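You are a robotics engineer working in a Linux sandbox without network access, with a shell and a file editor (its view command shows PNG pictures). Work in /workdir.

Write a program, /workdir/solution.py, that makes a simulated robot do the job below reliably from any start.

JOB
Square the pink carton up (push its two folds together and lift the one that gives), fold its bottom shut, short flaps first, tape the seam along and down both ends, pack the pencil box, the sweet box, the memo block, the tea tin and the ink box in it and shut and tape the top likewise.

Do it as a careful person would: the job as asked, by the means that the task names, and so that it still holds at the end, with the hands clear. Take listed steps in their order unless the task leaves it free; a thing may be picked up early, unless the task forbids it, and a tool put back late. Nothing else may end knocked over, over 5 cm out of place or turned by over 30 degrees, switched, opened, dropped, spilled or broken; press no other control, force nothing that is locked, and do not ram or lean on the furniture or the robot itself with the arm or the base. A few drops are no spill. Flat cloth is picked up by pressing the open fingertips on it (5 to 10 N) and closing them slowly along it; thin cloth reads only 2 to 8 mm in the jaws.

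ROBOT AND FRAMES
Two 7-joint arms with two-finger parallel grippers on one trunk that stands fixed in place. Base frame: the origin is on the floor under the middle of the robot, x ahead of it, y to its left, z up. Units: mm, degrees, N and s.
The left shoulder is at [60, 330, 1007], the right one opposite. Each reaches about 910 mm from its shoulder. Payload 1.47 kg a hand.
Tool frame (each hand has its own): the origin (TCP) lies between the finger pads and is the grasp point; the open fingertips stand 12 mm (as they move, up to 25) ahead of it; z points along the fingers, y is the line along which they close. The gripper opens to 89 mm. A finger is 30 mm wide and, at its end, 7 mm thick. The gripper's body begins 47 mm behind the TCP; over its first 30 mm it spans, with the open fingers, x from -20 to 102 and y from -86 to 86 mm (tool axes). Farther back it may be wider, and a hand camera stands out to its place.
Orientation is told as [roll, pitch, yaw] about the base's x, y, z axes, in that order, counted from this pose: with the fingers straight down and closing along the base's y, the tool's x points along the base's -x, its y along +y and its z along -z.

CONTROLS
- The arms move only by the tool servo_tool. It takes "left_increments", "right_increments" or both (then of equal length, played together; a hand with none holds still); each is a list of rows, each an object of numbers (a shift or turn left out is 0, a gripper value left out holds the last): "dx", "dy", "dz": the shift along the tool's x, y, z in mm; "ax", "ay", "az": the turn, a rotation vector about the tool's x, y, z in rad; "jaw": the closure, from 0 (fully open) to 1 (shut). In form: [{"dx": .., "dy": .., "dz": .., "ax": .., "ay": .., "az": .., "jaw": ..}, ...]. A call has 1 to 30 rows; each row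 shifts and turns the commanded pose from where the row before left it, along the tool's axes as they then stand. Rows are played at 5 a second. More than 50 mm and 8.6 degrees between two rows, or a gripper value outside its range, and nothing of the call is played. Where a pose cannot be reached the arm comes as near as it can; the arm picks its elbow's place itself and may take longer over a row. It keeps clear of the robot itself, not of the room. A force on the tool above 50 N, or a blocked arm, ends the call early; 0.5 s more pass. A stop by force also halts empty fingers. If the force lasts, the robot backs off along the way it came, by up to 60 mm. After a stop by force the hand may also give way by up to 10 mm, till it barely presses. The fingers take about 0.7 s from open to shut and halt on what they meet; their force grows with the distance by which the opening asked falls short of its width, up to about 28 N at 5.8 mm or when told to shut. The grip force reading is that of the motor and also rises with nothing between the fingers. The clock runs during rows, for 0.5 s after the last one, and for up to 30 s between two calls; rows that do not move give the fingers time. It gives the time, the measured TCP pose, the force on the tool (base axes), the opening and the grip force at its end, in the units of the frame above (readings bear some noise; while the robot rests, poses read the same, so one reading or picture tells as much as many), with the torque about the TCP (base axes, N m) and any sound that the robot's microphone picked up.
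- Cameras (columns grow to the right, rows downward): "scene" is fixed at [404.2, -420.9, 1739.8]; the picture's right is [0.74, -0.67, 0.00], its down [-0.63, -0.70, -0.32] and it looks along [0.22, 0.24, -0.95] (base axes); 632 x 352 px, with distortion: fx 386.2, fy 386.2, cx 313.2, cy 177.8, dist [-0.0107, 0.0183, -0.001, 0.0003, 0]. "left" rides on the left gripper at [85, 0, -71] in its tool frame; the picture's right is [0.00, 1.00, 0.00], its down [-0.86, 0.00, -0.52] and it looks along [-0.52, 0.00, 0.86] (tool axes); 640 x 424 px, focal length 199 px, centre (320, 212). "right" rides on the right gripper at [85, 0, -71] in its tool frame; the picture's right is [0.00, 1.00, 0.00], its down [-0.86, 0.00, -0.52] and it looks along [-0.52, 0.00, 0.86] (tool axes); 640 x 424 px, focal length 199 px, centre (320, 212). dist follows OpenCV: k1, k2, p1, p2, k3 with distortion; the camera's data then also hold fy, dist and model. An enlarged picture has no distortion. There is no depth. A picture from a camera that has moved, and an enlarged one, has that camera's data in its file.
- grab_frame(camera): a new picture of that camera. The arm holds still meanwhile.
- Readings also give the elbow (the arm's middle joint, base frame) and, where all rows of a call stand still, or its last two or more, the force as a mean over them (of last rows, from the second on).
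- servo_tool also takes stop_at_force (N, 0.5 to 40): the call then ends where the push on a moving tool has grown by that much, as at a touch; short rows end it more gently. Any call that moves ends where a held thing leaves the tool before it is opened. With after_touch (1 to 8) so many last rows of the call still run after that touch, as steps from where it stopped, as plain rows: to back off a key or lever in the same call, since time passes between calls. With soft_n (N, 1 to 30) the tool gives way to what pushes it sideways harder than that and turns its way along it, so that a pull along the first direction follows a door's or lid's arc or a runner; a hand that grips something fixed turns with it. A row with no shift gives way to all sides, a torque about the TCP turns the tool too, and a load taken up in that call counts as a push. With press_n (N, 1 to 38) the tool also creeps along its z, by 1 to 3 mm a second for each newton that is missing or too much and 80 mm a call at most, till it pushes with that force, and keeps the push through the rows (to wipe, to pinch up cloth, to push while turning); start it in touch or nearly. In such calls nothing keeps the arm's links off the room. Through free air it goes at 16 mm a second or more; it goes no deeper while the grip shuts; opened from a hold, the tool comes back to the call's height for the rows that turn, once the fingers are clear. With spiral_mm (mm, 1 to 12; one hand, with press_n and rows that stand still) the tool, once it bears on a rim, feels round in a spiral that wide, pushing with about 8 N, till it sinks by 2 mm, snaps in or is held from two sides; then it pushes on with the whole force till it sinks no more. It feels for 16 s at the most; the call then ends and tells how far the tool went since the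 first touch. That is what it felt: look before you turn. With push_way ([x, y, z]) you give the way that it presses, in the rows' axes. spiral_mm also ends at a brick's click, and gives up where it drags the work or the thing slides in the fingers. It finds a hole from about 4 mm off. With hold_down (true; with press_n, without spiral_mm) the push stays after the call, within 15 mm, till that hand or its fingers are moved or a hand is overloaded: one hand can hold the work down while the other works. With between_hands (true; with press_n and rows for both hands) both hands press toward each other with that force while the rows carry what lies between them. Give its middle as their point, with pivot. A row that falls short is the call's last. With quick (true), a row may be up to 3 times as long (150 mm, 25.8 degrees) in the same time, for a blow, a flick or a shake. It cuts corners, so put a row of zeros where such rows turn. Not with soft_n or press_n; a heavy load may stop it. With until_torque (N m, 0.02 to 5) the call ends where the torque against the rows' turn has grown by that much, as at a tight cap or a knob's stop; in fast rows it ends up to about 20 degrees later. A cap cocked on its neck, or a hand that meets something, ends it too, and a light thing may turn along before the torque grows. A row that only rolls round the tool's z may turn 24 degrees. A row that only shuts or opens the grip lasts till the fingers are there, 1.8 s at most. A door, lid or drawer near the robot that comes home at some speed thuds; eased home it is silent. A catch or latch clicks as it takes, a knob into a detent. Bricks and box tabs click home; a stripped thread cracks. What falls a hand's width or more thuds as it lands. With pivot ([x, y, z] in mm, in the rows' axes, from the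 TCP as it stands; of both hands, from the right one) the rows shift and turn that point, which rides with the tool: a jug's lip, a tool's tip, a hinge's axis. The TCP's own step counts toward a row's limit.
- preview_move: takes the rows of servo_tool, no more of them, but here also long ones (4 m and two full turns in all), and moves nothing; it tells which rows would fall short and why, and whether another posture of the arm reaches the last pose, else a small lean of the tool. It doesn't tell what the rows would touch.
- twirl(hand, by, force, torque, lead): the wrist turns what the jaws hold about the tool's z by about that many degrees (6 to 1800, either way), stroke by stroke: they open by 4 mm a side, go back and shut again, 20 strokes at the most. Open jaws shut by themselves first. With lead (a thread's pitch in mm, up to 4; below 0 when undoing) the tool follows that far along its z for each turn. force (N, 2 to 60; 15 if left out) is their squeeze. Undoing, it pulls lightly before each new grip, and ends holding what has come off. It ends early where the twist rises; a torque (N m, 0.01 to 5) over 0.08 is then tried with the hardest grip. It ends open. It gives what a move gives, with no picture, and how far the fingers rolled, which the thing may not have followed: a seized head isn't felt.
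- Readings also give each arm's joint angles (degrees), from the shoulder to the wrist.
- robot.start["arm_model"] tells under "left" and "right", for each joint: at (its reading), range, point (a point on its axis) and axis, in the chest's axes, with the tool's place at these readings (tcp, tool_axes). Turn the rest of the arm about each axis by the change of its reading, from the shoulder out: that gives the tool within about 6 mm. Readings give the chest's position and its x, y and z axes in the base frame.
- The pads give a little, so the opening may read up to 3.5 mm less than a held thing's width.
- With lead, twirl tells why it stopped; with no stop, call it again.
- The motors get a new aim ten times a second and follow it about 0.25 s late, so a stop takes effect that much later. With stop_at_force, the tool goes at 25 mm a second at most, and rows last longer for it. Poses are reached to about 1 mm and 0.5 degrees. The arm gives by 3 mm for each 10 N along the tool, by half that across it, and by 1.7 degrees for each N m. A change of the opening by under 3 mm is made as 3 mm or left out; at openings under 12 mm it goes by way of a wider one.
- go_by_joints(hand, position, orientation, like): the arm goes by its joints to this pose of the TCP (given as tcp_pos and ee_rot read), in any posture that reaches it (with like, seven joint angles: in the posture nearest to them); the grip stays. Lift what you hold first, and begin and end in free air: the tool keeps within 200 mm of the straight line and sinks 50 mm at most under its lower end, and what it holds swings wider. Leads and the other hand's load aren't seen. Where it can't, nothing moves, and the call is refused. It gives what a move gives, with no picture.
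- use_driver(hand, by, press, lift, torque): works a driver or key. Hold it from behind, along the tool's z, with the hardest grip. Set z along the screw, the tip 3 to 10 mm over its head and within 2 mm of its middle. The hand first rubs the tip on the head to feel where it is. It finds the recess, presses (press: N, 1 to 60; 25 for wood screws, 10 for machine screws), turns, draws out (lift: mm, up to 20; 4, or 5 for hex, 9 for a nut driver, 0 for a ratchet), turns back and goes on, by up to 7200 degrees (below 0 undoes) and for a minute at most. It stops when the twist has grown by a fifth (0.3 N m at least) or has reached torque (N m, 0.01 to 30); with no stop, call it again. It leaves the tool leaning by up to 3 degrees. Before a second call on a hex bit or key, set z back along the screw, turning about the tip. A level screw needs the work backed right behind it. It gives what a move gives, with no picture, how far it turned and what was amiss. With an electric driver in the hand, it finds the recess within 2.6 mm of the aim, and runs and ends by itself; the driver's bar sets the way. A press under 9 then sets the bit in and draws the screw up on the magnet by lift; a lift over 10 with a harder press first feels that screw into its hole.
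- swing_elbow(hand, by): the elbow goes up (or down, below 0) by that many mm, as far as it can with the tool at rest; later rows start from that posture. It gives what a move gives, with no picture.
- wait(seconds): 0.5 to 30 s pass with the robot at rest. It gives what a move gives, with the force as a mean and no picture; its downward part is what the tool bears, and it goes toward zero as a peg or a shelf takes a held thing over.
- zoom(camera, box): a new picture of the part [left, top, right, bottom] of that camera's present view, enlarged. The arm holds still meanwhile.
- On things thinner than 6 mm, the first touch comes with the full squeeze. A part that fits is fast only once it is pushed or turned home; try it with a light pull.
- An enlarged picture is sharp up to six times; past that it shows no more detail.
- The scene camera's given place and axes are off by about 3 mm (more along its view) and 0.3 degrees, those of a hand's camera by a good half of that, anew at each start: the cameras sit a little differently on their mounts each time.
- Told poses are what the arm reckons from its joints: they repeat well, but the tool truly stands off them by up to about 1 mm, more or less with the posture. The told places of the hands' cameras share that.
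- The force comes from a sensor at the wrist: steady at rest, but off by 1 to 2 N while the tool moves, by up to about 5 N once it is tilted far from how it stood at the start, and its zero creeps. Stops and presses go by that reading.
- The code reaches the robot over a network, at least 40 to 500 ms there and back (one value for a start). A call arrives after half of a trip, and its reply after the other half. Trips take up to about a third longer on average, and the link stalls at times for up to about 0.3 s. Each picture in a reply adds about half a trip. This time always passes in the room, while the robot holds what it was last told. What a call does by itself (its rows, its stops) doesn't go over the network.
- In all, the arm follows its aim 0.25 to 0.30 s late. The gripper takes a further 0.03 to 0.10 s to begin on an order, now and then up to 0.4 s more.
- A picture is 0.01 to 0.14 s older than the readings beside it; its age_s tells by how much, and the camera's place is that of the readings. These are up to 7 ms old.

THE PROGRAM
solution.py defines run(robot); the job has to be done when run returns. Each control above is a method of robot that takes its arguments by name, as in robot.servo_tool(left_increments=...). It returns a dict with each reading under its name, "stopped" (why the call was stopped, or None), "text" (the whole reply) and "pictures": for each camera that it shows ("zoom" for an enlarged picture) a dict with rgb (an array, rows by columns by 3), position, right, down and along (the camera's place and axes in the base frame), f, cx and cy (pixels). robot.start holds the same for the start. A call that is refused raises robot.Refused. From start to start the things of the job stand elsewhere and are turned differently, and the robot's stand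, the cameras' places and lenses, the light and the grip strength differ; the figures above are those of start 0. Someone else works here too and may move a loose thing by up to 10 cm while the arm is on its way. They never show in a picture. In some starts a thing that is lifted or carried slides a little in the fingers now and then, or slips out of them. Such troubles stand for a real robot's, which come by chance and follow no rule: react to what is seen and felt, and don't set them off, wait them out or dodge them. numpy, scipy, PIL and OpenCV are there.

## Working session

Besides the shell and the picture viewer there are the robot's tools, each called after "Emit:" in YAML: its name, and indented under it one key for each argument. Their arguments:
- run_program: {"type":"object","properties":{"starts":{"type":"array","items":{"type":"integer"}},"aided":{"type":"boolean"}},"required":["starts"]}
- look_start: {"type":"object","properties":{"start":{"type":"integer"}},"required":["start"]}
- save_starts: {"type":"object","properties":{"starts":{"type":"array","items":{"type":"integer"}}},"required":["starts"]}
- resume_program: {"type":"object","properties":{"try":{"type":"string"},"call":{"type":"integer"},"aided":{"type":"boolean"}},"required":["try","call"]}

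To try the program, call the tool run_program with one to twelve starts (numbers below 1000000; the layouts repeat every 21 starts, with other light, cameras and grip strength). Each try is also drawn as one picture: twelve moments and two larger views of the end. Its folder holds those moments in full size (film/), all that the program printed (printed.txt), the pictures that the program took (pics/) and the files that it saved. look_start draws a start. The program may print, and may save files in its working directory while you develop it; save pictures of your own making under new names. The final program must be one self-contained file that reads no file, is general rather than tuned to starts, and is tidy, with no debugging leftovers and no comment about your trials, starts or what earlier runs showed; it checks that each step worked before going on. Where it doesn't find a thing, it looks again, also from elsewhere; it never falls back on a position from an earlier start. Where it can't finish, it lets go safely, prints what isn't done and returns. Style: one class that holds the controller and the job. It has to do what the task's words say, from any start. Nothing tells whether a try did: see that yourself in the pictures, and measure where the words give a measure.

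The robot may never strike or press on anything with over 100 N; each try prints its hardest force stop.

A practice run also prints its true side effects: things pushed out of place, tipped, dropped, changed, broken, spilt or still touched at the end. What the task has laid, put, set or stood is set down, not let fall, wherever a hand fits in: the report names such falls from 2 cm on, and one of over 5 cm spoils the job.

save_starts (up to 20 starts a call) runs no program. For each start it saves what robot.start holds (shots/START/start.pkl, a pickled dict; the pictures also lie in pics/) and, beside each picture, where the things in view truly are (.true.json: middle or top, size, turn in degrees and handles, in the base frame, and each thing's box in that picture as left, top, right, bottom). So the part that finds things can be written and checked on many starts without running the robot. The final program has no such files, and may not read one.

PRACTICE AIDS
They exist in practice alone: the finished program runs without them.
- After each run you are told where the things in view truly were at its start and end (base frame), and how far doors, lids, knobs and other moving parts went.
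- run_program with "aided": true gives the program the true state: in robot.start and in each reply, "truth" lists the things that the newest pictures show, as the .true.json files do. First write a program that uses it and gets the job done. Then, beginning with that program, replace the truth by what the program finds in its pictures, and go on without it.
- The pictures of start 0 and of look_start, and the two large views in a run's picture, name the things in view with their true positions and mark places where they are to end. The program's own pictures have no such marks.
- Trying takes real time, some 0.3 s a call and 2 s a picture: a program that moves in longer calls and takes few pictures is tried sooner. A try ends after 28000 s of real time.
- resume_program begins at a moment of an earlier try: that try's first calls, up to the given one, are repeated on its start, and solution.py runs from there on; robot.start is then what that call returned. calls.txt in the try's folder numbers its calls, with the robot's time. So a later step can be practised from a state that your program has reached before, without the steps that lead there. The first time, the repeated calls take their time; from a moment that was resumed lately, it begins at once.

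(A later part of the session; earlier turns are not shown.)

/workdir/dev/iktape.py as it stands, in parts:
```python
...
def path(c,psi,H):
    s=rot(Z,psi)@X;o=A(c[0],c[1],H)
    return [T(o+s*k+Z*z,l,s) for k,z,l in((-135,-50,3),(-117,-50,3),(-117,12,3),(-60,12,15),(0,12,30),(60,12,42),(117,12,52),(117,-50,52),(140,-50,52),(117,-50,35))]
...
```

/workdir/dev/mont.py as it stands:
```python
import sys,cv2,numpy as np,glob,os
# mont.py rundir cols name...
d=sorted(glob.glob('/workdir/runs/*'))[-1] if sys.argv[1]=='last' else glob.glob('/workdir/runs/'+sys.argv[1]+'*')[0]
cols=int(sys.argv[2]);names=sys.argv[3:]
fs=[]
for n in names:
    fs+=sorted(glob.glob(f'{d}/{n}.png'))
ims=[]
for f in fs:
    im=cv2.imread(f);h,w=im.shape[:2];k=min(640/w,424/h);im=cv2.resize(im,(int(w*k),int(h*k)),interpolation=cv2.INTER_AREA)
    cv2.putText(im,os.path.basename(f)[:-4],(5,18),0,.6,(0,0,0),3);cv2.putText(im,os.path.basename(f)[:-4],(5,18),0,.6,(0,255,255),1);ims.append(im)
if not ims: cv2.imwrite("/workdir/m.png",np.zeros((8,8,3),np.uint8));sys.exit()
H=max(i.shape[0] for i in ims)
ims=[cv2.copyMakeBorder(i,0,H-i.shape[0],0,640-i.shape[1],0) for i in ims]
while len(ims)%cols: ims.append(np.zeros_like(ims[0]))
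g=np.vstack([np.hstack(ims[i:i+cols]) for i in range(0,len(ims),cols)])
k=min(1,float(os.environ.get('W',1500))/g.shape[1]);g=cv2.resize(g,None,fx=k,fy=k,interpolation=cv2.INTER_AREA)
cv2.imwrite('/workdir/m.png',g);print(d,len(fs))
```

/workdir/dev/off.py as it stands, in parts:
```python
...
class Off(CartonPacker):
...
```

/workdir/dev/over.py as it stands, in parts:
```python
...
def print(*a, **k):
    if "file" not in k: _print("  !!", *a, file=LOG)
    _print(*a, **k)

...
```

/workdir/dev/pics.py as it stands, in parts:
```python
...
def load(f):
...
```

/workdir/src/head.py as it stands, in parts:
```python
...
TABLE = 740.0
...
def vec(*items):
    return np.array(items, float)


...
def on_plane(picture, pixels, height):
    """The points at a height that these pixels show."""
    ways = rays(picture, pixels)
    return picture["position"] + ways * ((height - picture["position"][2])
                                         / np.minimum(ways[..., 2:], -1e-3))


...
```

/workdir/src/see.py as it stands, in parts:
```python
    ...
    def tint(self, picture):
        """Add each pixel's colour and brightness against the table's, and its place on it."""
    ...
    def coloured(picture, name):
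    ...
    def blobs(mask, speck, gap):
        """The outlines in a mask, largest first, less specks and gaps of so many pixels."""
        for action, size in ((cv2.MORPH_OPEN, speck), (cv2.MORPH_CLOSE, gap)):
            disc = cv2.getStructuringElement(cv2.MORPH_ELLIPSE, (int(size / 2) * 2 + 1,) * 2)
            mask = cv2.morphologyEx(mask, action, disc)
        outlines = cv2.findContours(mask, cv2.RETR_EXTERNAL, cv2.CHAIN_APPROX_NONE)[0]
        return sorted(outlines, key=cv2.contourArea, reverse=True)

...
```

```bash
cd /workdir; sed -n 1,215p src/see.py
```

```text
    # ------------------------------------------------------------------ seeing

    def view(self, camera, points, margin=40):
        """An enlarged picture of the part of a camera's view in which these points lie."""
        lens = dict(self.robot.start["pictures"][camera])
        if camera in SIDE:
            (was, before), (position, axes) = self.start_pose[camera], self.pose(camera)
            turn = axes @ before.T
            lens.update({key: turn @ lens[key] for key in ("right", "down", "along")},
                        position=position + turn @ (lens["position"] - was))
        around = np.reshape(points, (-1, 1, 3)) + oblong(2 * margin, 2 * margin)
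        pixels = project(lens, around.reshape(-1, 3))
        size = vec(*lens["rgb"].shape[1::-1])
        low = np.clip(pixels.min(axis=0), 0, size - 60)
        high = np.clip(pixels.max(axis=0), low + 50, size - 1)
        box = [int(value) for value in (*low, *high)]
        picture = self.robot.zoom(camera=camera, box=box)["pictures"]["zoom"]
        return self.tint(self.mounted(picture, self.mount[camera]))

    @staticmethod
    def mounted(picture, error):
        """A picture whose camera is shifted (mm) and turned (degrees) along its own axes."""
        axes = np.column_stack([picture["right"], picture["down"], picture["along"]])
        right, down, along = (axes @ Rotation.from_rotvec(np.radians(error[3:])).as_matrix()).T
        return dict(picture, position=picture["position"] + axes @ error[:3],
                    right=right, down=down, along=along)

    def calibrate(self):
        """Find how the hand cameras sit on their mounts, from views of the room in four poses."""
        self.go_to_rest()
        self.mount["scene"] = np.zeros(6)
        scene = self.view("scene", GOODS_AREA)
        pictures = {hand: [] for hand in SIDE}
        for x, y, z, yaw, lean in ((440, 330, 330, -45, 45), (520, 220, 260, 5, 40),
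                                   (440, 190, 340, 25, 60), (500, 300, 250, -25, 22)):
            poses = {hand: (vec(x, side * y, TABLE + z),
                            leaning(heading(side * yaw), lean, heading(side * yaw)), OPEN)
                     for hand, side in SIDE.items()}
            self.move(**poses, step=45)
            self.wait(0.6)
            for hand in SIDE:
                pictures[hand].append(self.robot.zoom(camera=hand, box=[80, 0, 560, 300])["pictures"]["zoom"])
        for hand in SIDE:
            self.mount[hand] = self.mount_error(pictures[hand])
        self.find_table_edge()
        # The scene camera is shifted till it sees the goods where the left camera does.
        near, offsets = self.view("left", GOODS_AREA), []
        for name in GOODS:
            if self.find_good(scene, name):
                seen = self.goods[name][0]
                if self.find_good(near, name) and np.linalg.norm(self.goods[name][0] - seen) < 25:
                    offsets.append(self.goods[name][0] - seen)
        if offsets:
            self.mount["scene"][:3] = [np.median(offsets, axis=0) @ scene[axis]
                                       for axis in ("right", "down", "along")]
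        self.goods.clear()
        self.go_to_rest()

    def mount_error(self, pictures):
        """The error of a mount under which the rays to the same spots meet best."""
        sift = cv2.SIFT_create(contrastThreshold=0.015, enable_precise_upscale=True)
        spots = [sift.detectAndCompute(cv2.cvtColor(picture["rgb"], cv2.COLOR_RGB2GRAY), None)
                 for picture in pictures]
        pairs = []
        for i, j in combinations(range(len(pictures)), 2):
            matches = cv2.BFMatcher().knnMatch(spots[i][1], spots[j][1], k=2)
            pixels = np.array([(spots[i][0][best.queryIdx].pt, spots[j][0][best.trainIdx].pt)
                               for best, second in matches if best.distance < 0.8 * second.distance])
            if len(pixels):
                pairs.append((i, j, pixels[np.linalg.norm(pixels[:, 0] - pixels[:, 1], axis=1) > 5]))

        def skews(error):
            views = [self.mounted(picture, error) for picture in pictures]
            angles = []
            for i, j, pixels in pairs:
                base = views[j]["position"] - views[i]["position"]
                one, two = rays(views[i], pixels[:, 0]), rays(views[j], pixels[:, 1])
                spread = np.hypot(*(np.linalg.norm(np.cross(base, ray), axis=1) for ray in (one, two)))
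                angles.append(np.degrees(np.cross(one, two) @ base / spread))
            return np.concatenate(angles)

        error, usual = np.zeros(6), vec(2, 2, 3, 0.25, 0.25, 0.25)
        if pairs:
            for limit in (1.0, 0.3):
                sound = np.abs(skews(error)) < limit
                error = least_squares(lambda error: np.r_[skews(error)[sound] / (limit / 3), error / usual],
                                      error, loss="soft_l1").x
        return error

    def tint(self, picture):
        """Add each pixel's colour and brightness against the table's, and its place on it."""
        smooth = cv2.GaussianBlur(picture["rgb"].astype(np.float32), (0, 0), 1.0)
        light = np.log(smooth + 8)
        glare = smooth[..., 0] > np.percentile(smooth[..., 0], 99.7) - 6
        colour = light[..., 0] - light[..., 1] + 1j * (light[..., 2] - light[..., 1])
        rows, columns = np.indices(colour.shape)
        floor = on_plane(picture, np.stack([columns, rows], axis=-1), TABLE)
        bare = ((np.abs(floor[..., 0] - 700) < 195) & (floor[..., 1] > -650)
                & (floor[..., 1] < min(self.table_edge - 10, 480))
                & (colour.real + colour.imag < 0.2) & (light[..., 1] > 4.4))
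        bare = next(part for part in (bare & ~glare, bare, bare | True) if part.sum() > 1000)
        table = np.median(colour.real[bare]) + 1j * np.median(colour.imag[bare])
        return dict(picture, colour=colour - table, floor=floor, glare=glare,
                    light=light[..., 1] - np.median(light[..., 1][bare]))

    @staticmethod
    def scale(picture, point):
        """Millimetres to a pixel at a point."""
        return max((point - picture["position"]) @ picture["along"], 30) / picture["f"]

    @staticmethod
    def coloured(picture, name):
        colour = picture["colour"]
        red, blue = colour.real, colour.imag
        if name == "carton":
            # Sun and shade trade red for blue, so their sum tells pink best.
            mask = ((red + blue > np.where(picture["glare"], 0.11, 0.21))
                    & (blue > 0.2 * red - 0.03) & (blue < 0.3) & (red < 0.62))
        elif name == "sweet box":
            # White is only a little bluer than the table next to it, and so are some shadows.
            bare = np.float32((np.abs(colour) < 0.12) & (blue < 0.04))
            reach = (int(0.2 * picture["f"]),) * 2
            table = cv2.blur(blue * bare, reach) / (cv2.blur(bare, reach) + 0.02)
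            least = 0.056 - 0.08 * np.minimum(picture["light"], 0)
            mask = (blue - table > least) & (np.abs(colour) < 0.25) & (picture["light"] > -0.7)
        else:
            direction, tolerance, least, most = COLOURS[name]
            mask = ((np.abs(wrap(np.angle(colour, deg=True) - direction)) < tolerance)
                    & (np.abs(colour) > least) & (np.abs(colour) < most))
        return mask.astype(np.uint8)

    @staticmethod
    def blobs(mask, speck, gap):
        """The outlines in a mask, largest first, less specks and gaps of so many pixels."""
        for action, size in ((cv2.MORPH_OPEN, speck), (cv2.MORPH_CLOSE, gap)):
            disc = cv2.getStructuringElement(cv2.MORPH_ELLIPSE, (int(size / 2) * 2 + 1,) * 2)
            mask = cv2.morphologyEx(mask, action, disc)
        outlines = cv2.findContours(mask, cv2.RETR_EXTERNAL, cv2.CHAIN_APPROX_NONE)[0]
        return sorted(outlines, key=cv2.contourArea, reverse=True)

    @staticmethod
    def filled(picture, outlines):
        mask = np.zeros(picture["colour"].shape, np.uint8)
        for outline in outlines:
            cv2.fillPoly(mask, [np.int32(np.round(outline * 8))], 1, shift=3)
        return mask

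    @staticmethod
    def distances(mask):
        """Each pixel's distance from the mask's border, below zero inside."""
        outside, inside = (cv2.distanceTransform(part, cv2.DIST_L2, 5) for part in (1 - mask, mask))
        return np.clip(np.where(mask, 0.5 - inside, outside - 0.5), -300, 300)

    def fit(self, sights, panels, guess, slack):
        """Fit a shape's values so that the outline of its panels runs along the masks' borders.

        A sight is (picture, mask, weight).  Also gives the share of the outline that agrees.
        """
        shares = np.linspace(0.06, 0.94, 8)[:, None, None, None]

        def edges(values):
            corners = panels(values)
            return (corners + shares * (np.roll(corners, 1, axis=1) - corners)).reshape(-1, 3)

        def read(field, pixels):
            return map_coordinates(field, pixels.T[::-1], order=1, mode="nearest")

        values = guess = np.array(guess, float)
        middle = edges(values).mean(axis=0)
        fields = [self.distances(mask) * self.scale(picture, middle) for picture, mask, _ in sights]
        weights = [weight for *_, weight in sights]
        for tolerance in (15, 5, 2):
            rims = []
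            for picture, mask, _ in sights:
                drawn = self.distances(self.filled(picture, project(picture, panels(values))))
                pixels = project(picture, edges(values))
                rims.append((read(drawn, pixels) > -1.3) & (pixels > 2).all(axis=1)
                            & (pixels < vec(*mask.shape[::-1]) - 3).all(axis=1))

            def gaps(values):
                points = edges(values)
                return [read(field, project(sight[0], points[rim]))
                        for sight, field, rim in zip(sights, fields, rims)]

            def misses(values):
                return np.concatenate([weight * gap for weight, gap in zip(weights, gaps(values))]
                                      + [(values - guess) / slack])

            values = least_squares(misses, values, loss="cauchy", f_scale=tolerance,
                                   ftol=1e-3, max_nfev=25).x
        agree = np.concatenate([np.abs(gap) * weight < 3 for weight, gap in zip(weights, gaps(values))])
        return values, agree.mean() if agree.size > 12 else 0.0

    def find_table_edge(self):
        """The first sharp step in colour, going left over the table, that runs all along it."""
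        xs, ys = np.arange(520, 860, 4.0), np.arange(180, 640, 2.0)
        grid = np.stack(np.broadcast_arrays(xs[:, None], ys, TABLE), axis=-1)
        for camera in ("left", "scene"):
            picture = self.view(camera, grid[::20, ::20], 10)
            pixels = project(picture, grid).astype(np.float32)
            rgb = cv2.remap(np.log(picture["rgb"].astype(np.float32) + 8), pixels[..., 0],
                            pixels[..., 1], cv2.INTER_LINEAR, borderMode=cv2.BORDER_REPLICATE)
            step = np.percentile(np.abs(rgb[:, 4:] - rgb[:, :-4]).sum(axis=2), 35, axis=0)
            found = np.flatnonzero(step > 0.25)
            if found.size:
                self.table_edge = ys[2 + found[0] + np.argmax(step[found[0]:found[0] + 6])]
                return
        raise RuntimeError("the table's left edge was not seen")

    def good_panels(self, name, size):
        round_ = name == "tea tin" and size[0] == size[1]
        return solid(circle(size[0] / 2) if round_ else oblong(*size[:2]), size[2])

    def good_outlines(self, picture, name):
        """The convex outlines in a picture that have a good's colour and about its size."""
```

```bash
cd /workdir; python3 dev/mont.py 053_start44 2 v056_find_gun_r v060_find_gun_r v061_find_gun_s v062_find_gun_r; cp m.png m1.png; python3 dev/mont.py 053_start22 2 v122_find_gun_r v123_find_gun_s; cp m.png m2.png; cat dev/over.py | head -120
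```

```text
/workdir/runs/053_start44 4
/workdir/runs/053_start22 2


# ======================================================== development overlay
import inspect, pickle, sys, time, traceback
LOG = open("log.txt", "w", buffering=1)
JOINTS = open("joints.txt", "w", buffering=1)
def log(*a): print(*a, file=LOG)
def r0(v): return [int(round(x)) for x in v]
SKIP = {"move", "play", "call", "jaws", "wait", "jump", "grab", "snap", "<lambda>", "<dictcomp>", "<listcomp>"}

class Spy:
    def __init__(s, robot):
        s.r, s.n, s.start, s.Refused, s.truth, s.quiet = robot, CFG.get("call", 0), dict(robot.start), robot.Refused, {}, False
        s.start.setdefault("arm_model", MODEL)
        s.note(robot.start)
        if "call" in CFG: s.start["pictures"] = {c: s.grab_frame(camera=c)["pictures"][c] for c in ("scene", "left", "right")}
    def note(s, out):
        for t in out.get("truth") or []: s.truth[t["name"]] = t
    def __getattr__(s, name):
        f = getattr(s.r, name)
        def call(**kw):
            fr = inspect.currentframe().f_back
            while fr.f_code.co_name in SKIP: fr = fr.f_back
            where = f"{fr.f_code.co_name}:{fr.f_lineno}"
            try: out = f(**kw)
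            except s.Refused as e:
                log("REFUSED", where, name, str(e)[:300]); s.n += 1; raise
            s.n += 1; s.note(out)
            if name in ("servo_tool", "wait", "go_by_joints"):
                txt = out["text"]; extra = ""
                for line in txt.split("\n"):
                    if re.search("heard|out of reach|short|near|itself", line): extra += " | " + line.strip().replace("hand out of reach, approached as far as the arm can", "OOR")[:110]
                print(s.n, where, r0(out["left_joint angles"]), r0(out["right_joint angles"]), r0(out["left_tcp_pos"]), r0(out["right_tcp_pos"]), file=JOINTS)
                hands = "".join(k[0].upper() for k in kw if k.endswith("increments")) or kw.get("hand", "w")[0]
                log(f"{s.n} t{out['t']:.0f} {where} {hands} L{r0(out['left_wrist_force'])} R{r0(out['right_wrist_force'])} w{out['left_grip_width']:.0f}/{out['right_grip_width']:.0f}"
                    + (" STOP " + re.sub("stopped in |the force on the tool changed by as much.*", "", out["stopped"])[:70] if out["stopped"] else "") + extra)
            return out
        return call

class Dev(CartonPacker):
    def __init__(s, robot):
        super().__init__(Spy(robot)); s.k = 0; s.truth = s.robot.truth
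    def snap(s, name, cams=("scene", "left", "right"), at=None, half=230):
        s.k += 1; pics = {}
        for cam in cams:
            out = s.robot.grab_frame(camera=cam); pics[cam] = out["pictures"][cam]
        if at is not None:
            p = pics.get("scene") or s.scenecam
            d = at - np.array(p["position"]); z = d @ np.array(p["along"])
            u, v, h = p["cx"] + p["f"] * (d @ np.array(p["right"])) / z, p["cy"] + p["f"] * (d @ np.array(p["down"])) / z, p["f"] * half / z
            box = [int(max(0, u - h * 1.3)), int(max(0, v - h)), int(min(631, u + h * 1.3)), int(min(351, v + h))]
            pics["zoom"] = s.robot.zoom(camera="scene", box=box)["pictures"]["zoom"]
        if "scene" in pics: s.scenecam = pics["scene"]
        tag = f"{s.k:02d}{name}"
        for cam, p in pics.items():
            if cam != "scene" or at is None: cv2.imwrite(f"{tag}_{cam[0]}.png", p["rgb"][..., ::-1])
        meta = {c: {k: v for k, v in p.items() if k != "rgb"} for c, p in pics.items()}
        pickle.dump(dict(cams=meta, truth=dict(s.truth), centre=s.centre, yaw=s.yaw, goods=dict(s.goods),
                         poses={h: s.pose(h) for h in SIDE}), open(tag + ".pkl", "wb"))
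        log("  >", tag, s.brief())
    def brief(s):
        T = s.truth; o = ""
        if "pink carton" in T:
            t = T["pink carton"]; o += f"front{r0(t['centre'])} yaw{t['yaw']:.0f} tilt{t['tilt']:.0f} "
        if "pink carton inside" in T: o += f"in{r0(T['pink carton inside']['top'])} "
        if "pink carton left wall" in T: o += f"tube{T['pink carton left wall']['now']:.0f} "
        for end in ("bottom", "top"):
            o += end[0].upper() + "[" + " ".join(f"{w[0]}{T[n]['now']:.0f}" for w in ("left", "right", "front", "back") if (n := f"pink carton {w} {end} flap") in T) + "] "
        return o
    def peek(s, name): s.snap(name, ("scene",), at=s.centre + 90 * Z)

    def mount_error(s, pictures):
        s.k += 1; pickle.dump(pictures, open(f"cal{s.k}.pkl", "wb"))
        e = super().mount_error(pictures); log("  mount", np.round(e, 2)); return e
    def view(s, camera, points, margin=40):
        p = super().view(camera, points, margin); s.k += 1
        fr = inspect.currentframe().f_back
        while fr.f_code.co_name in ("pink_sight", "fit_carton", "<listcomp>"): fr = fr.f_back
        tag = f"v{s.k:03d}_{fr.f_code.co_name}_{camera[0]}"; s.tag = tag
        cv2.imwrite(tag + ".png", p["rgb"][..., ::-1])
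        args = {k: v for k, v in fr.f_locals.items() if k in ("name", "level", "short", "long", "middle", "yaw", "angle")}
        pickle.dump(dict(cam={k: p[k] for k in ("position", "right", "down", "along", "f", "cx", "cy")}, truth=dict(s.truth), args=args,
                         shape=s.shape, centre=s.centre, yaw=s.yaw, poses={h: s.pose(h) for h in SIDE}, goods=dict(s.goods), edge=s.table_edge, packed=list(s.packed)), open(tag + ".pkl", "wb"))
        return p

class Checked(Dev):
    """Runs on the real vision, and logs its error where the truth is given."""
    def good_error(s, name):
        if name not in s.goods: return name[:3] + " MISSED"
        o = f"{name[:3]}{r0(s.goods[name][0][:2])}{s.goods[name][1]:.0f}" + "!side" * (s.size[name] != GOODS[name])
        if name in s.truth:
            t = s.truth[name]; e = s.goods[name][0][:2] - t["centre"][:2]
            o += f" e{r0(e)}{wrap(s.goods[name][1] - t['yaw'], 90) * (name != 'tea tin'):.0f}" + f" tilt{t['tilt']}" * (t["tilt"] > 5)
        return o
    def survey_goods(s):
        try: super().survey_goods()
        finally: log("  >", s.tag, "edge", s.table_edge, *[s.good_error(name) for name in GOODS if name not in s.packed])
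    def sight_good(s, name):
        seen = super().sight_good(name); log("  >", s.tag, s.good_error(name), "" if seen else "MISSED"); return seen
    def front(s):
        t = s.truth["pink carton"]; return vec(*t["centre"][:2], TABLE), t["yaw"]
    def fit(s, *a):
        got = super().fit(*a); s.agreement = got[1]; return got
    def find_flat(s):
        super().find_flat(); o = ""
        if "pink carton" in s.truth: m, y = s.front(); o = f"e{r0((s.centre - m)[:2])}{s.yaw - y:.1f}"
        log("  >", s.tag, r0(s.centre[:2]), round(s.yaw), o)
    def look_at_tube(s, *a):
        super().look_at_tube(*a); o = ""
        if "pink carton" in s.truth: m, y = s.front(); o = f"e{r0((s.centre - m)[:2])}{s.yaw - y:.1f} {s.angle - s.truth['pink carton left wall']['now']:.1f}"
        log("  >", s.tag, r0(s.centre[:2]), round(s.yaw), "tube", round(s.angle), o, f"q{s.agreement:.2f}")
    def look_at_end(s):
        super().look_at_end(); log("  >", s.tag, r0(s.centre[:2]), round(s.yaw), s.brief()[:50], f"q{s.agreement:.2f}")
    def still_there(s):
        got = super().still_there()
        if not got: log("  >", s.tag, "MOVED", s.brief())
        return got
    def look_at_box(s, *a):
        got = super().look_at_box(*a); o = ""
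        if "pink carton" in s.truth:
```

View /workdir/m1.png

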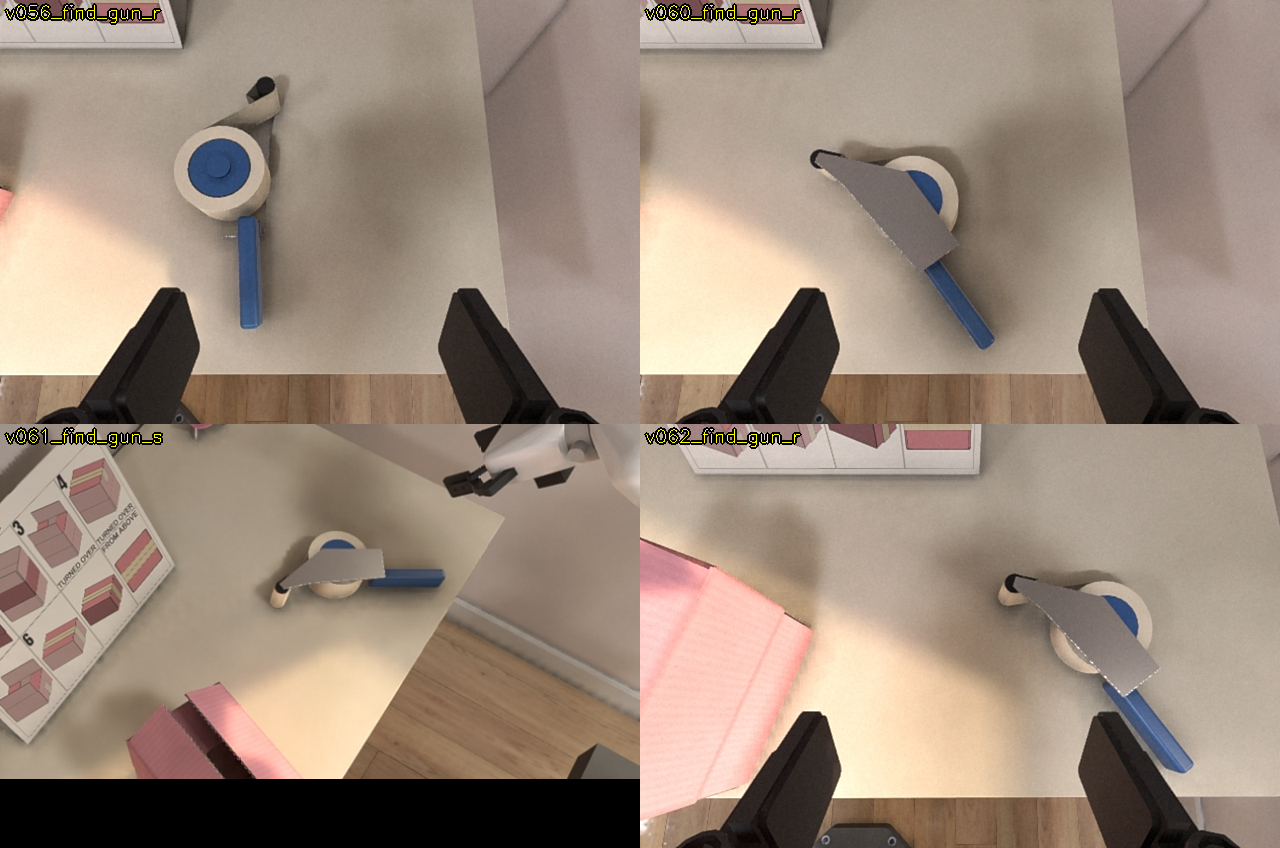

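View /workdir/m2.png

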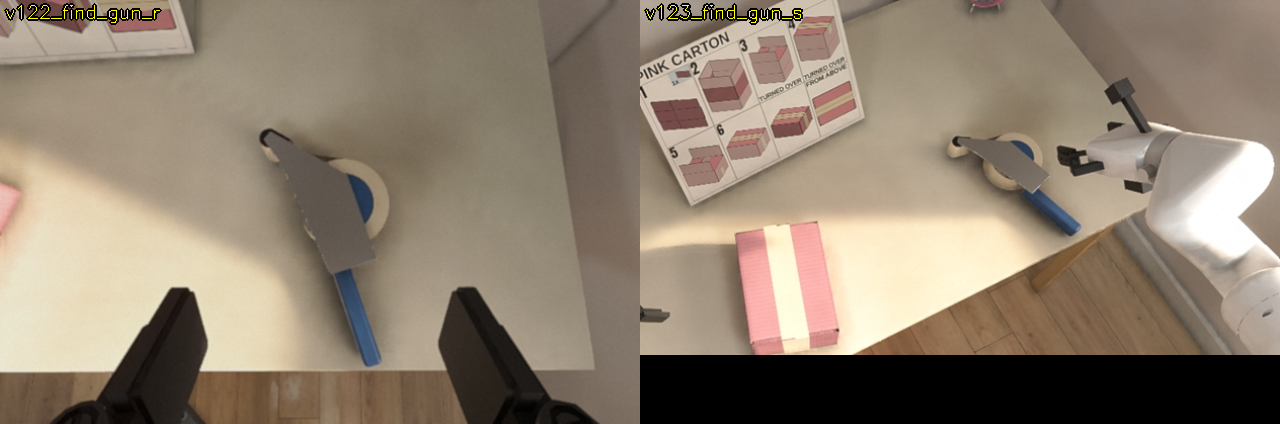

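```bash
cd /workdir; cat dev/off.py; cat > dev/t_flip.py <<'E'
import sys; sys.path.insert(0,'/workdir/dev')
from off import *
import pickle,glob
for f in ['053_start44/v060_find_gun_r','053_start44/v062_find_gun_r','053_start22/v122_find_gun_r','053_start22/v123_find_gun_s']:
    m=pickle.load(open(f'runs/{f}.pkl','rb')); rgb=cv2.imread(f'runs/{f}.png')[...,::-1]
    o=Off(); o.table_edge=m['edge']
    p=o.tint(dict(m['cam'],rgb=rgb))
    t=[v for k,v in m['truth'].items() if 'gun' in k]
    print(f,t)
    t=t[0]
    h=vec(*t['handles'][0][:2],TABLE) if 'handles' in t else None
    for ol in o.blobs(o.coloured(p,'tape gun'),3,5)[:3]:
        for z in (36,52):
            pts=on_plane(p,ol[:,0],TABLE+z)
            print(z,np.round(np.hstack(cv2.minAreaRect(np.float32(pts[:,:2])))))
E
python3 dev/t_flip.py
```

```text
"""Offline access to the program's vision on saved pictures."""
import pickle,glob,cv2,sys,time,json,os,numpy as np
src=''.join(open(f'/workdir/src/{n}.py').read() for n in('head','ctl','see','job'))
exec(compile(src,'sol','exec'))
class Robot:
    Refused=KeyError
    def __init__(s,n=2): s.start=pickle.load(open(f'/workdir/shots/{n}/start.pkl','rb'))
class Off(CartonPacker):
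    def __init__(s,n=2): super().__init__(Robot(n)); s.queue=[]
    def load_view(s,path):
        d=pickle.load(open(path[:-4]+'.pkl','rb'));d['pic']=dict(d['cam'],rgb=cv2.imread(path[:-4]+'.png')[...,::-1]);return d
    def view(s,camera,points,margin=40): return s.tint(s.pics[camera])
    def prepare(s,*a): pass
    def move(s,**k): pass
    def watch(s,*a): pass
def undist(c):
    K=np.array([[c['f'],0,c['cx']-.5],[0,c.get('fy',c['f']),c['cy']-.5],[0,0,1]]);N=np.array([[2*c['f'],0,2*c['cx']-.5],[0,2*c['f'],2*c['cy']-.5],[0,0,1]])
    m=cv2.initUndistortRectifyMap(K,np.array(c.get('dist',[0]*5),float),None,N,(1264,704),cv2.CV_32FC1)
    return dict(c,rgb=cv2.remap(c['rgb'],*m,cv2.INTER_CUBIC),f=2*c['f'],cx=2*c['cx'],cy=2*c['cy'])
r0=lambda v:[int(round(x)) for x in v]
053_start44/v060_find_gun_r [{'name': 'blue tape gun', 'centre': [651.0, -519.0, 767.0], 'size': [307.0, 125.0, 58.0], 'yaw': 36.0, 'tilt': 174, 'foot_top_z': [725.0, 810.0], 'handles': [[566.0, -560.0, 761.0]]}]
36 [ 565. -560.  112.   20.   36.]
52 [ 566. -560.  108.   19.   36.]
36 [ 709. -523.   63.   21.   36.]
52 [ 703. -524.   60.   20.   36.]
053_start44/v062_find_gun_r [{'name': 'blue tape gun', 'centre': [651.0, -519.0, 767.0], 'size': [307.0, 125.0, 58.0], 'yaw': 36.0, 'tilt': 176, 'foot_top_z': [727.0, 808.0], 'handles': [[565.0, -560.0, 761.0]]}]
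36 [ 569. -551.  128.   30.   35.]
52 [ 570. -542.  122.   28.   35.]
36 [ 708. -539.   59.   19.   34.]
52 [ 702. -530.   57.   18.   34.]
053_start22/v122_find_gun_r [{'name': 'blue tape gun', 'centre': [644.0, -588.0, 767.0], 'size': [307.0, 125.0, 58.0], 'yaw': 18.0, 'tilt': 176, 'foot_top_z': [727.0, 808.0], 'handles': [[550.0, -601.0, 761.0]]}]
36 [ 547. -602.  110.   19.   17.]
52 [ 548. -600.  105.   19.   17.]
36 [ 694. -612.   59.   19.   18.]
52 [ 689. -610.   56.   18.   18.]
053_start22/v123_find_gun_s [{'name': 'blue tape gun', 'centre': [644.0, -588.0, 767.0], 'size': [307.0, 125.0, 58.0], 'yaw': 18.0, 'tilt': 176, 'foot_top_z': [727.0, 808.0], 'handles': [[550.0, -601.0, 761.0]]}]
36 [ 551. -593.  123.   32.   17.]
52 [ 547. -584.  121.   31.   17.]
36 [ 694. -622.   46.   14.   16.]
52 [ 688. -613.   46.   14.   16.]
```

```bash
cd /workdir; cat dev/l.sh; sed -n 120,175p dev/over.py; grep -n -E "FAIL|Attempt|failed|   at|take_gun|return_gun|grip" runs/053_start26/log.txt | cut -c1-190 | head -60
```

```text
#!/bin/bash
# l.sh [run|last] [from-pattern]: compact log
d=$( [ -z "$1" -o "$1" = last ] && ls -d /workdir/runs/* | tail -1 || ls -d /workdir/runs/$1* | head -1 )
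sed -n "/${2:-.}/,/${3:-@@@}/p" $d/log.txt | sed 's/ L\[-\?[01], -\?[01], -\?[01]\]//; s/ R\[-\?[01], -\?[01], -\?[01]\]//; s/, /,/g; s/the held thing left the tool.*/held/' | grep -vE '^[0-9]+ t[0-9]+ [a-z_]+:[0-9]+ [LRlrw]+ w[0-9]+/[0-9]+$' | grep -v '^ *[~^]*$' | { [ -n "$P" ] && cat || grep -vE '^     k|press_roller:'; } | cut -c1-${W:-150}
        if "pink carton" in s.truth:
            front, y = s.front(); yaw = s.yaw + wrap(y - s.yaw, 180); n = heading(yaw + 90); c = front + HALF_WIDE * n * np.sign(n @ (s.centre - front))
            o = f"e{r0((s.centre - c)[:2])}{s.yaw - yaw:.1f} " + s.brief()[s.brief().find("B["):]
        log("  >", s.tag, r0(s.centre[:2]), round(s.yaw), r0(got), o, f"q{s.agreement:.2f}")
        if s.packed and s.truth:
            T = s.truth; log("    in:", *[f"{n[:3]}{r0((T[n]['centre'] - s.centre) @ turned(Z, s.yaw))}{wrap(T[n]['yaw'] - s.yaw, 180):.0f}" + f"tilt{T[n]['tilt']:.0f}" * (T[n]["tilt"] > 3) for n in s.packed if n in T])
        return got
    def persist(s, name, step):
        i = [n for n, _ in s.steps_of_job()].index(name)
        if not CFG.get("from", 0) <= i <= CFG.get("to", 99): return True
        log(f"== STAGE {i} {name} after call {s.robot.n} centre {r0(s.centre[:2])} yaw {s.yaw:.0f}")
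        def logged():
            try: step()
            except Exception:
                log("  at", *[f"{f.name}:{f.lineno}" for f in traceback.extract_tb(sys.exc_info()[2])[1:-1]])
                if s.attempt < 3: s.snap("fail", at=s.centre + 90 * Z)
                raise
        return super().persist(name, logged)
    def gun_seen(s, p):
        got = super().gun_seen(p); t = s.truth.get("blue tape gun")
        log("  >", s.tag, got and (r0(got[0][:2]), round(got[1])), got and t and f"e{r0(got[0][:2] - t['handles'][0][:2])}{got[1] - t['yaw']:.1f}"); return got
    def sight_grip(s):
        got = super().sight_grip(); t = s.truth.get("blue tape gun"); o = ""
        if t:
            p, R = s.pose("right"); G = R @ leaning(X, GUN_SLANT, X).T; g = vec(40, 0, 4)
            o = f"true handle {r0(G.T @ (t['handles'][0] - p) + g)} centre {r0(G.T @ (t['centre'] - p) + g - vec(94, 17.5, 0))}"
        log("  >", s.tag, None if got is None else np.round(got, 1), o); return got
    def press_roller(s, point, lean, normal, push, learn=True):
        f = super().press_roller(point, lean, normal, push, learn); a = heading(s.yaw)
        log(f"     k{-(point - s.centre) @ a:.0f} z{point[2]:.0f} lean{lean:.0f} f{f:.1f} drift {-s.drift @ a:.1f} {s.drift[2]:.1f} w{s.opening('right'):.1f}"); return f
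    def tape_runs(s, *a):
        got = super().tape_runs(*a); log("  >", s.tag, "tape", got); return got

_print = print
def print(*a, **k):
    if "file" not in k: _print("  !!", *a, file=LOG)
    _print(*a, **k)

def run(robot):
    d = Checked(robot)
    try:
        if "setup" in CFG: CFG["setup"](d)
        d.work()
        d.watch(d.sides()); d.snap("end", at=d.centre + 90 * Z)
        log("== END")
    except Exception as e:
        log(traceback.format_exc()[-900:]); print("CRASHED", repr(e))
163:186 t445 take_gun:1486 R L[-3, 2, 16] R[-1, 0, 0] w64/89
165:188 t447 take_gun:1494 R L[-2, 2, 17] R[0, -1, 0] w64/49
166:189 t450 take_gun:1495 R L[-2, 2, 16] R[0, -1, -1] w64/49
167:190 t451 take_gun:1495 R L[-2, 1, 16] R[0, -1, 0] w64/22
168:  > v047_sight_grip_r [40.5  6.  41.7] true handle [1, 1, 0] centre [1, 0, -1]
169:192 t455 take_gun:1501 R L[-2, 1, 16] R[0, -1, -5] w64/22
171:  > v048_sight_grip_r None true handle [3, 1, -4] centre [-4, -1, -39]
172:  at tape:1634 run_tape:1592 check_grip:1510
174:  !! Attempt 1 to tape the bottom failed: the tape gun is not seen in the hand
182:206 t480 return_gun:1515 R L[1, 0, 0] R[0, -1, -5] w75/22
183:  > v050_sight_grip_r None true handle [3, 1, -5] centre [-3, 0, -39]
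184:208 t482 return_gun:1519 R L[1, 0, 0] R[-1, -1, -1] w75/22
185:209 t484 return_gun:1520 R L[1, 0, 0] R[0, -1, -2] w75/22 STOP row 4 (right hand): 
187:211 t488 return_gun:1524 R L[1, 0, 0] R[0, -1, -1] w75/49
197:  !! Attempt 2 to tape the bottom failed: the left arm cannot follow the way
214:  !! Attempt 3 to tape the bottom failed: the left arm cannot follow the way
230:  !! Attempt 4 to tape the bottom failed: the left arm cannot follow the way
246:  !! Attempt 5 to tape the bottom failed: the left arm cannot follow the way
262:  !! Attempt 6 to tape the bottom failed: the left arm cannot follow the way
278:  !! Attempt 7 to tape the bottom failed: the left arm cannot follow the way
```

```bash
cd /workdir; sed -n 169,200p runs/053_start26/log.txt | cut -c1-170; python3 dev/mont.py 053_start26 3 v048_sight_grip_r '*049fail_z' '*049fail_r' ; n=$(grep -n "def roll_over" src/job.py | cut -d: -f1); sed -n 1,135p src/job.py
```

```text
192 t455 take_gun:1501 R L[-2, 1, 16] R[0, -1, -5] w64/22
193 t459 run_tape:1591 LR L[-2, 1, 16] R[0, -1, -5] w64/22
  > v048_sight_grip_r None true handle [3, 1, -4] centre [-4, -1, -39]
  at tape:1634 run_tape:1592 check_grip:1510
  > 49fail front[612, -115, 866] yaw-19 tilt90 in[637, -43, 911] tube92 B[l90 r92 f90 b90] T[l0 r-0 f0 b1] 
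  !! Attempt 1 to tape the bottom failed: the tape gun is not seen in the hand
199 t464 let_go:1072 L L[1, 0, 5] R[0, -1, -5] w76/22
200 t465 back_off:1747 L L[0, 0, 0] R[0, -1, -5] w76/22
201 t467 back_off:1747 L L[0, 0, 0] R[0, -1, -5] w75/22
202 t470 back_off:1747 L L[1, 0, 0] R[-1, -1, -5] w75/22
203 t471 back_off:1747 R L[1, 0, 0] R[-1, -1, -4] w75/22
204 t473 back_off:1747 R L[1, 0, 0] R[0, -1, -5] w75/22
205 t474 back_off:1747 R L[1, 0, 0] R[-1, -1, -5] w75/22
206 t480 return_gun:1515 R L[1, 0, 0] R[0, -1, -5] w75/22
  > v050_sight_grip_r None true handle [3, 1, -5] centre [-3, 0, -39]
208 t482 return_gun:1519 R L[1, 0, 0] R[-1, -1, -1] w75/22
209 t484 return_gun:1520 R L[1, 0, 0] R[0, -1, -2] w75/22 STOP row 4 (right hand): 
210 t486 let_go:1072 R L[1, 0, 0] R[0, -1, 0] w75/49
211 t488 return_gun:1524 R L[1, 0, 0] R[0, -1, -1] w75/49
212 t492 go_to_rest:434 l L[1, -1, 0] R[0, -1, -1] w75/49
213 t493 rise:427 R L[0, 0, 0] R[-1, -1, -1] w75/49
214 t497 go_to_rest:434 r L[0, 0, 0] R[0, -1, 0] w75/49
215 t500 watch:811 LR L[1, 1, -2] R[0, -1, 0] w89/89
  > v053_look_at_box_r [621, -21] -23 [90, 54, 90, 53] e[4, 1]-3.5 B[l90 r92 f53 b53] T[l-0 r0 f-0 b2]  q0.83
219 t503 watch:811 LR L[1, 1, -2] R[0, -1, -1] w89/89
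  > v056_look_at_box_r [622, -20] -24 [90, 58, 90, 55] e[5, 3]-4.0 B[l90 r92 f53 b53] T[l-0 r0 f-0 b2]  q0.87
  at tape:1629 roll_over:1283 prepare:415
  > 57fail front[591, -95, 866] yaw-20 tilt90 in[617, -23, 911] tube88 B[l90 r92 f53 b53] T[l-0 r0 f-0 b2] 
  !! Attempt 2 to tape the bottom failed: the left arm cannot follow the way
227 t507 let_go:1072 L L[1, 1, -2] R[0, -1, -1] w89/89
228 t508 back_off:1747 L L[1, 1, -1] R[-1, -1, -1] w89/89
229 t509 back_off:1747 L L[1, 1, -2] R[0, -1, 0] w89/89 | left OOR: row 1 (row 1: the arm is stretched; short by 11.0 mm and 0.0 degrees)
/workdir/runs/053_start26 1
    # ------------------------------------------------------- handling the goods

    def grasp_pose(self, name, centre, grasp):
        """The left hand's pose with its fingers on the sides of a good that stands at `centre`."""
        way, tilt, offset, height = grasp
        point = (centre + way * (offset + 0.12 * tilt)
                 + Z * (max(4.0, height - 0.2 * abs(tilt)) + 16 * abs(sin(tilt))))
        return tip_at(point, leaning(way, tilt, way), opening=self.size[name][1])

    def pick_path(self, name, grasp):
        """From a look straight down on a good, by way of its grasp, to the lift."""
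        centre = self.goods[name][0]
        position, axes = pose = self.grasp_pose(name, centre, grasp)
        beyond = (position + axes @ HAND_CAMERA - centre) @ grasp.way - 15
        return [(position + 120 * Z - beyond * grasp.way, axes), raised(pose, 50), pose,
                raised(pose, 50)]

    def grasp_ways(self, name, yaw):
        length, width, _ = self.size[name]
        period = 180 if length != width else 30 if name == "tea tin" else 90
        return [heading(yaw + turn) for turn in range(0, 360, period)]

    def gap(self, points, but):
        """The least distance from points on the table to the other goods and the flat carton."""
        things = [(*self.goods[name], self.size[name][:2]) for name in self.goods
                  if name != but and name not in self.packed]
        if self.is_flat():
            things.append((self.centre + heading(self.yaw) * (LEFT_FOLD + RIGHT_FOLD) / 2,
                           self.yaw, (RIGHT_FOLD - LEFT_FOLD, 2 * (LONG_HINGE + FLAP))))
        beyond = [np.abs((points - centre) @ turned(Z, yaw))[:, :2] - vec(*size) / 2
                  for centre, yaw, size in things]
        return min((np.linalg.norm(np.maximum(part, 0), axis=1).min() for part in beyond),
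                   default=np.inf)

    def room_for(self, name, centre, yaw, fingers=True):
        """The gap round a good at this place, and round the fingers that grip it there."""
        length, width, _ = self.size[name]
        points = [(x * length / 2, y * width / 2, 0) for x in np.linspace(-1, 1, 7) for y in (-1, 0, 1)]
        if fingers:
            points += [(x, y * (width / 2 + 20), 0) for x in (-16, 0, 16) for y in (-1, 1)]
        return self.gap(centre + np.array(points) @ turned(Z, yaw).T, name)

    def finger_room(self, name, way):
        reach = self.size[name][1] / 2 + 20
        points = [way * x + np.cross(Z, way) * y for x in (-16, 0, 16) for y in (-reach, reach)]
        return self.gap(self.goods[name][0] + np.array(points), name)

    def clear_of_carton(self, path, splay=50):
        """Whether the hand keeps off the carton, whose flaps stand out so far, at these poses."""
        points = np.concatenate([position + HAND @ axes.T for position, axes in path])
        u, v, z = np.abs((points - self.centre) @ turned(Z, self.yaw)).T
        return not ((u < HALF_LONG + 8) & (v < np.clip(z - 18, 85, 85 + splay)) & (z < 180)).any()

    def choose_grasp(self, name, after, tilts, offset=0.0, height=None):
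        """The left hand's easiest grasp of a good, given the poses `after` it; or None."""
        height = self.size[name][2] - 26 if height is None else height
        for tilt in tilts:
            options = []
            for way in self.grasp_ways(name, self.goods[name][1]):
                grasp, room = Grasp(way, tilt, offset, height), self.finger_room(name, way)
                path = self.pick_path(name, grasp)
                if room > 1 and (self.is_flat() or self.clear_of_carton(path)):
                    ease = self.best_posture("left", path + after(grasp), wide=False)[0]
                    options.append((ease - 2 * max(0, 10 - room), grasp))
            ease, grasp = max(options, key=lambda option: option[0], default=(-np.inf, None))
            if ease > 20:
                return grasp
        return None

    def pick(self, name, grasp, after):
        """Look at a good from close by and, if it lies as expected, grip it."""
        expected, size, path = self.goods[name][0], self.size[name], self.pick_path(name, grasp)
        self.prepare("left", path + after(grasp))
        self.move(left=path[0] + (OPEN,), step=45)
        self.settle("left")
        self.require(self.sight_good(name), f"the {name} is not seen")
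        centre, yaw = self.goods[name]
        ways = self.grasp_ways(name, yaw)
        way = grasp.way if len(ways) > 4 else max(ways, key=lambda other: other @ grasp.way)
        self.require(np.linalg.norm(centre - expected) < 25 and way @ grasp.way > cos(15)
                     and size == self.size[name], f"the {name} lies otherwise than thought")
        pose = self.grasp_pose(name, centre, grasp._replace(way=way))
        self.move(left=[raised(pose, 65) + (size[1] + 20,), raised(pose, 42)])
        self.require(not self.move(left=pose, step=5, touch=5), "the fingers met something")
        self.require(abs(self.jaws("left", 0) - size[1]) < 6, f"the {name} was missed")
        self.load["left"], self.grasp = name, grasp

    def lower(self, pose):
        """Lower the left hand's load to a pose; gives how far over that it met something."""
        touched = self.move(left=raised(pose, -10), step=4, touch=3)
        self.require(not self.lost("left"), "a held thing slipped out")
        self.require(touched, "a good found nothing to stand on")
        return self.pose("left")[0][2] - pose[0][2]

    def let_go(self, hand, opening):
        self.load[hand] = None
        self.jaws(hand, opening)

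    def drag(self, hand, start, goal, opening):
        """Press the fingertips on a flat thing and slide it over the table, if it is felt there."""
        self.prepare(hand, [raised(start, 100), start, goal, raised(goal, 100)])
        self.move(**{hand: [raised(start, 100) + (opening,), raised(start, 24)]}, step=45)
        self.settle(hand)
        if self.move(**{hand: raised(start, -10)}, step=3, touch=3):
            depth = self.pose(hand)[0][2] - start[0][2] - 2.5
            self.move(**{hand: [raised(start, depth), raised(goal, depth)]}, step=14, turn=3)
        self.move(**{hand: [raised(self.aim[hand], 15), raised(self.aim[hand], 100)]}, step=25)
        self.settle(hand)

    def pull_nearer(self, name):
        """Slide a good that cannot be gripped where it lies toward free room near the left arm."""
        centre, yaw = self.goods[name]
        length, width, height = self.size[name]
        toward = bearing(vec(620, 190, TABLE) - centre)
        least = min(6, self.room_for(name, centre, yaw, False))
        shifts = [far * heading(toward + turn) for turn in (0, 30, -30, 60, -60, 90, -90)
                  for far in (120, 60)]
        shifts = [shift for shift in shifts if (centre + shift)[1] < self.table_edge - 70
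                  and all(self.room_for(name, centre + share * shift, yaw, False) >= least
                          for share in (0.25, 0.5, 0.75, 1))]
        frame = turned(Z, yaw)
        for rim, shift, tilt, hand in product((width / 2, 6), shifts[:2], (20, 42, 58), SIDE):
            limit = vec(length / 2 - rim, width / 2 - rim, 0)
            point = centre + frame @ np.clip((self.shoulder(hand) - centre) @ frame, -limit, limit)
            outward = unit(point - self.shoulder(hand))
            start = tip_at(point + height * Z, leaning(outward, tilt, outward), -16)
            goal = start[0] + shift, start[1]
            ease = self.best_posture(hand, [raised(start, 100), start, goal], wide=False)[0]
            if ease > (10 if rim > 6 else -100):
                return self.drag(hand, start, goal, 22 if rim > 6 else 0)
        raise RuntimeError(f"the {name} is out of reach")

    def parking_spot(self, name):
        x, inset = PARKING[name][int(self.table_edge < 305)]
        return vec(x, self.table_edge - inset, TABLE)
```

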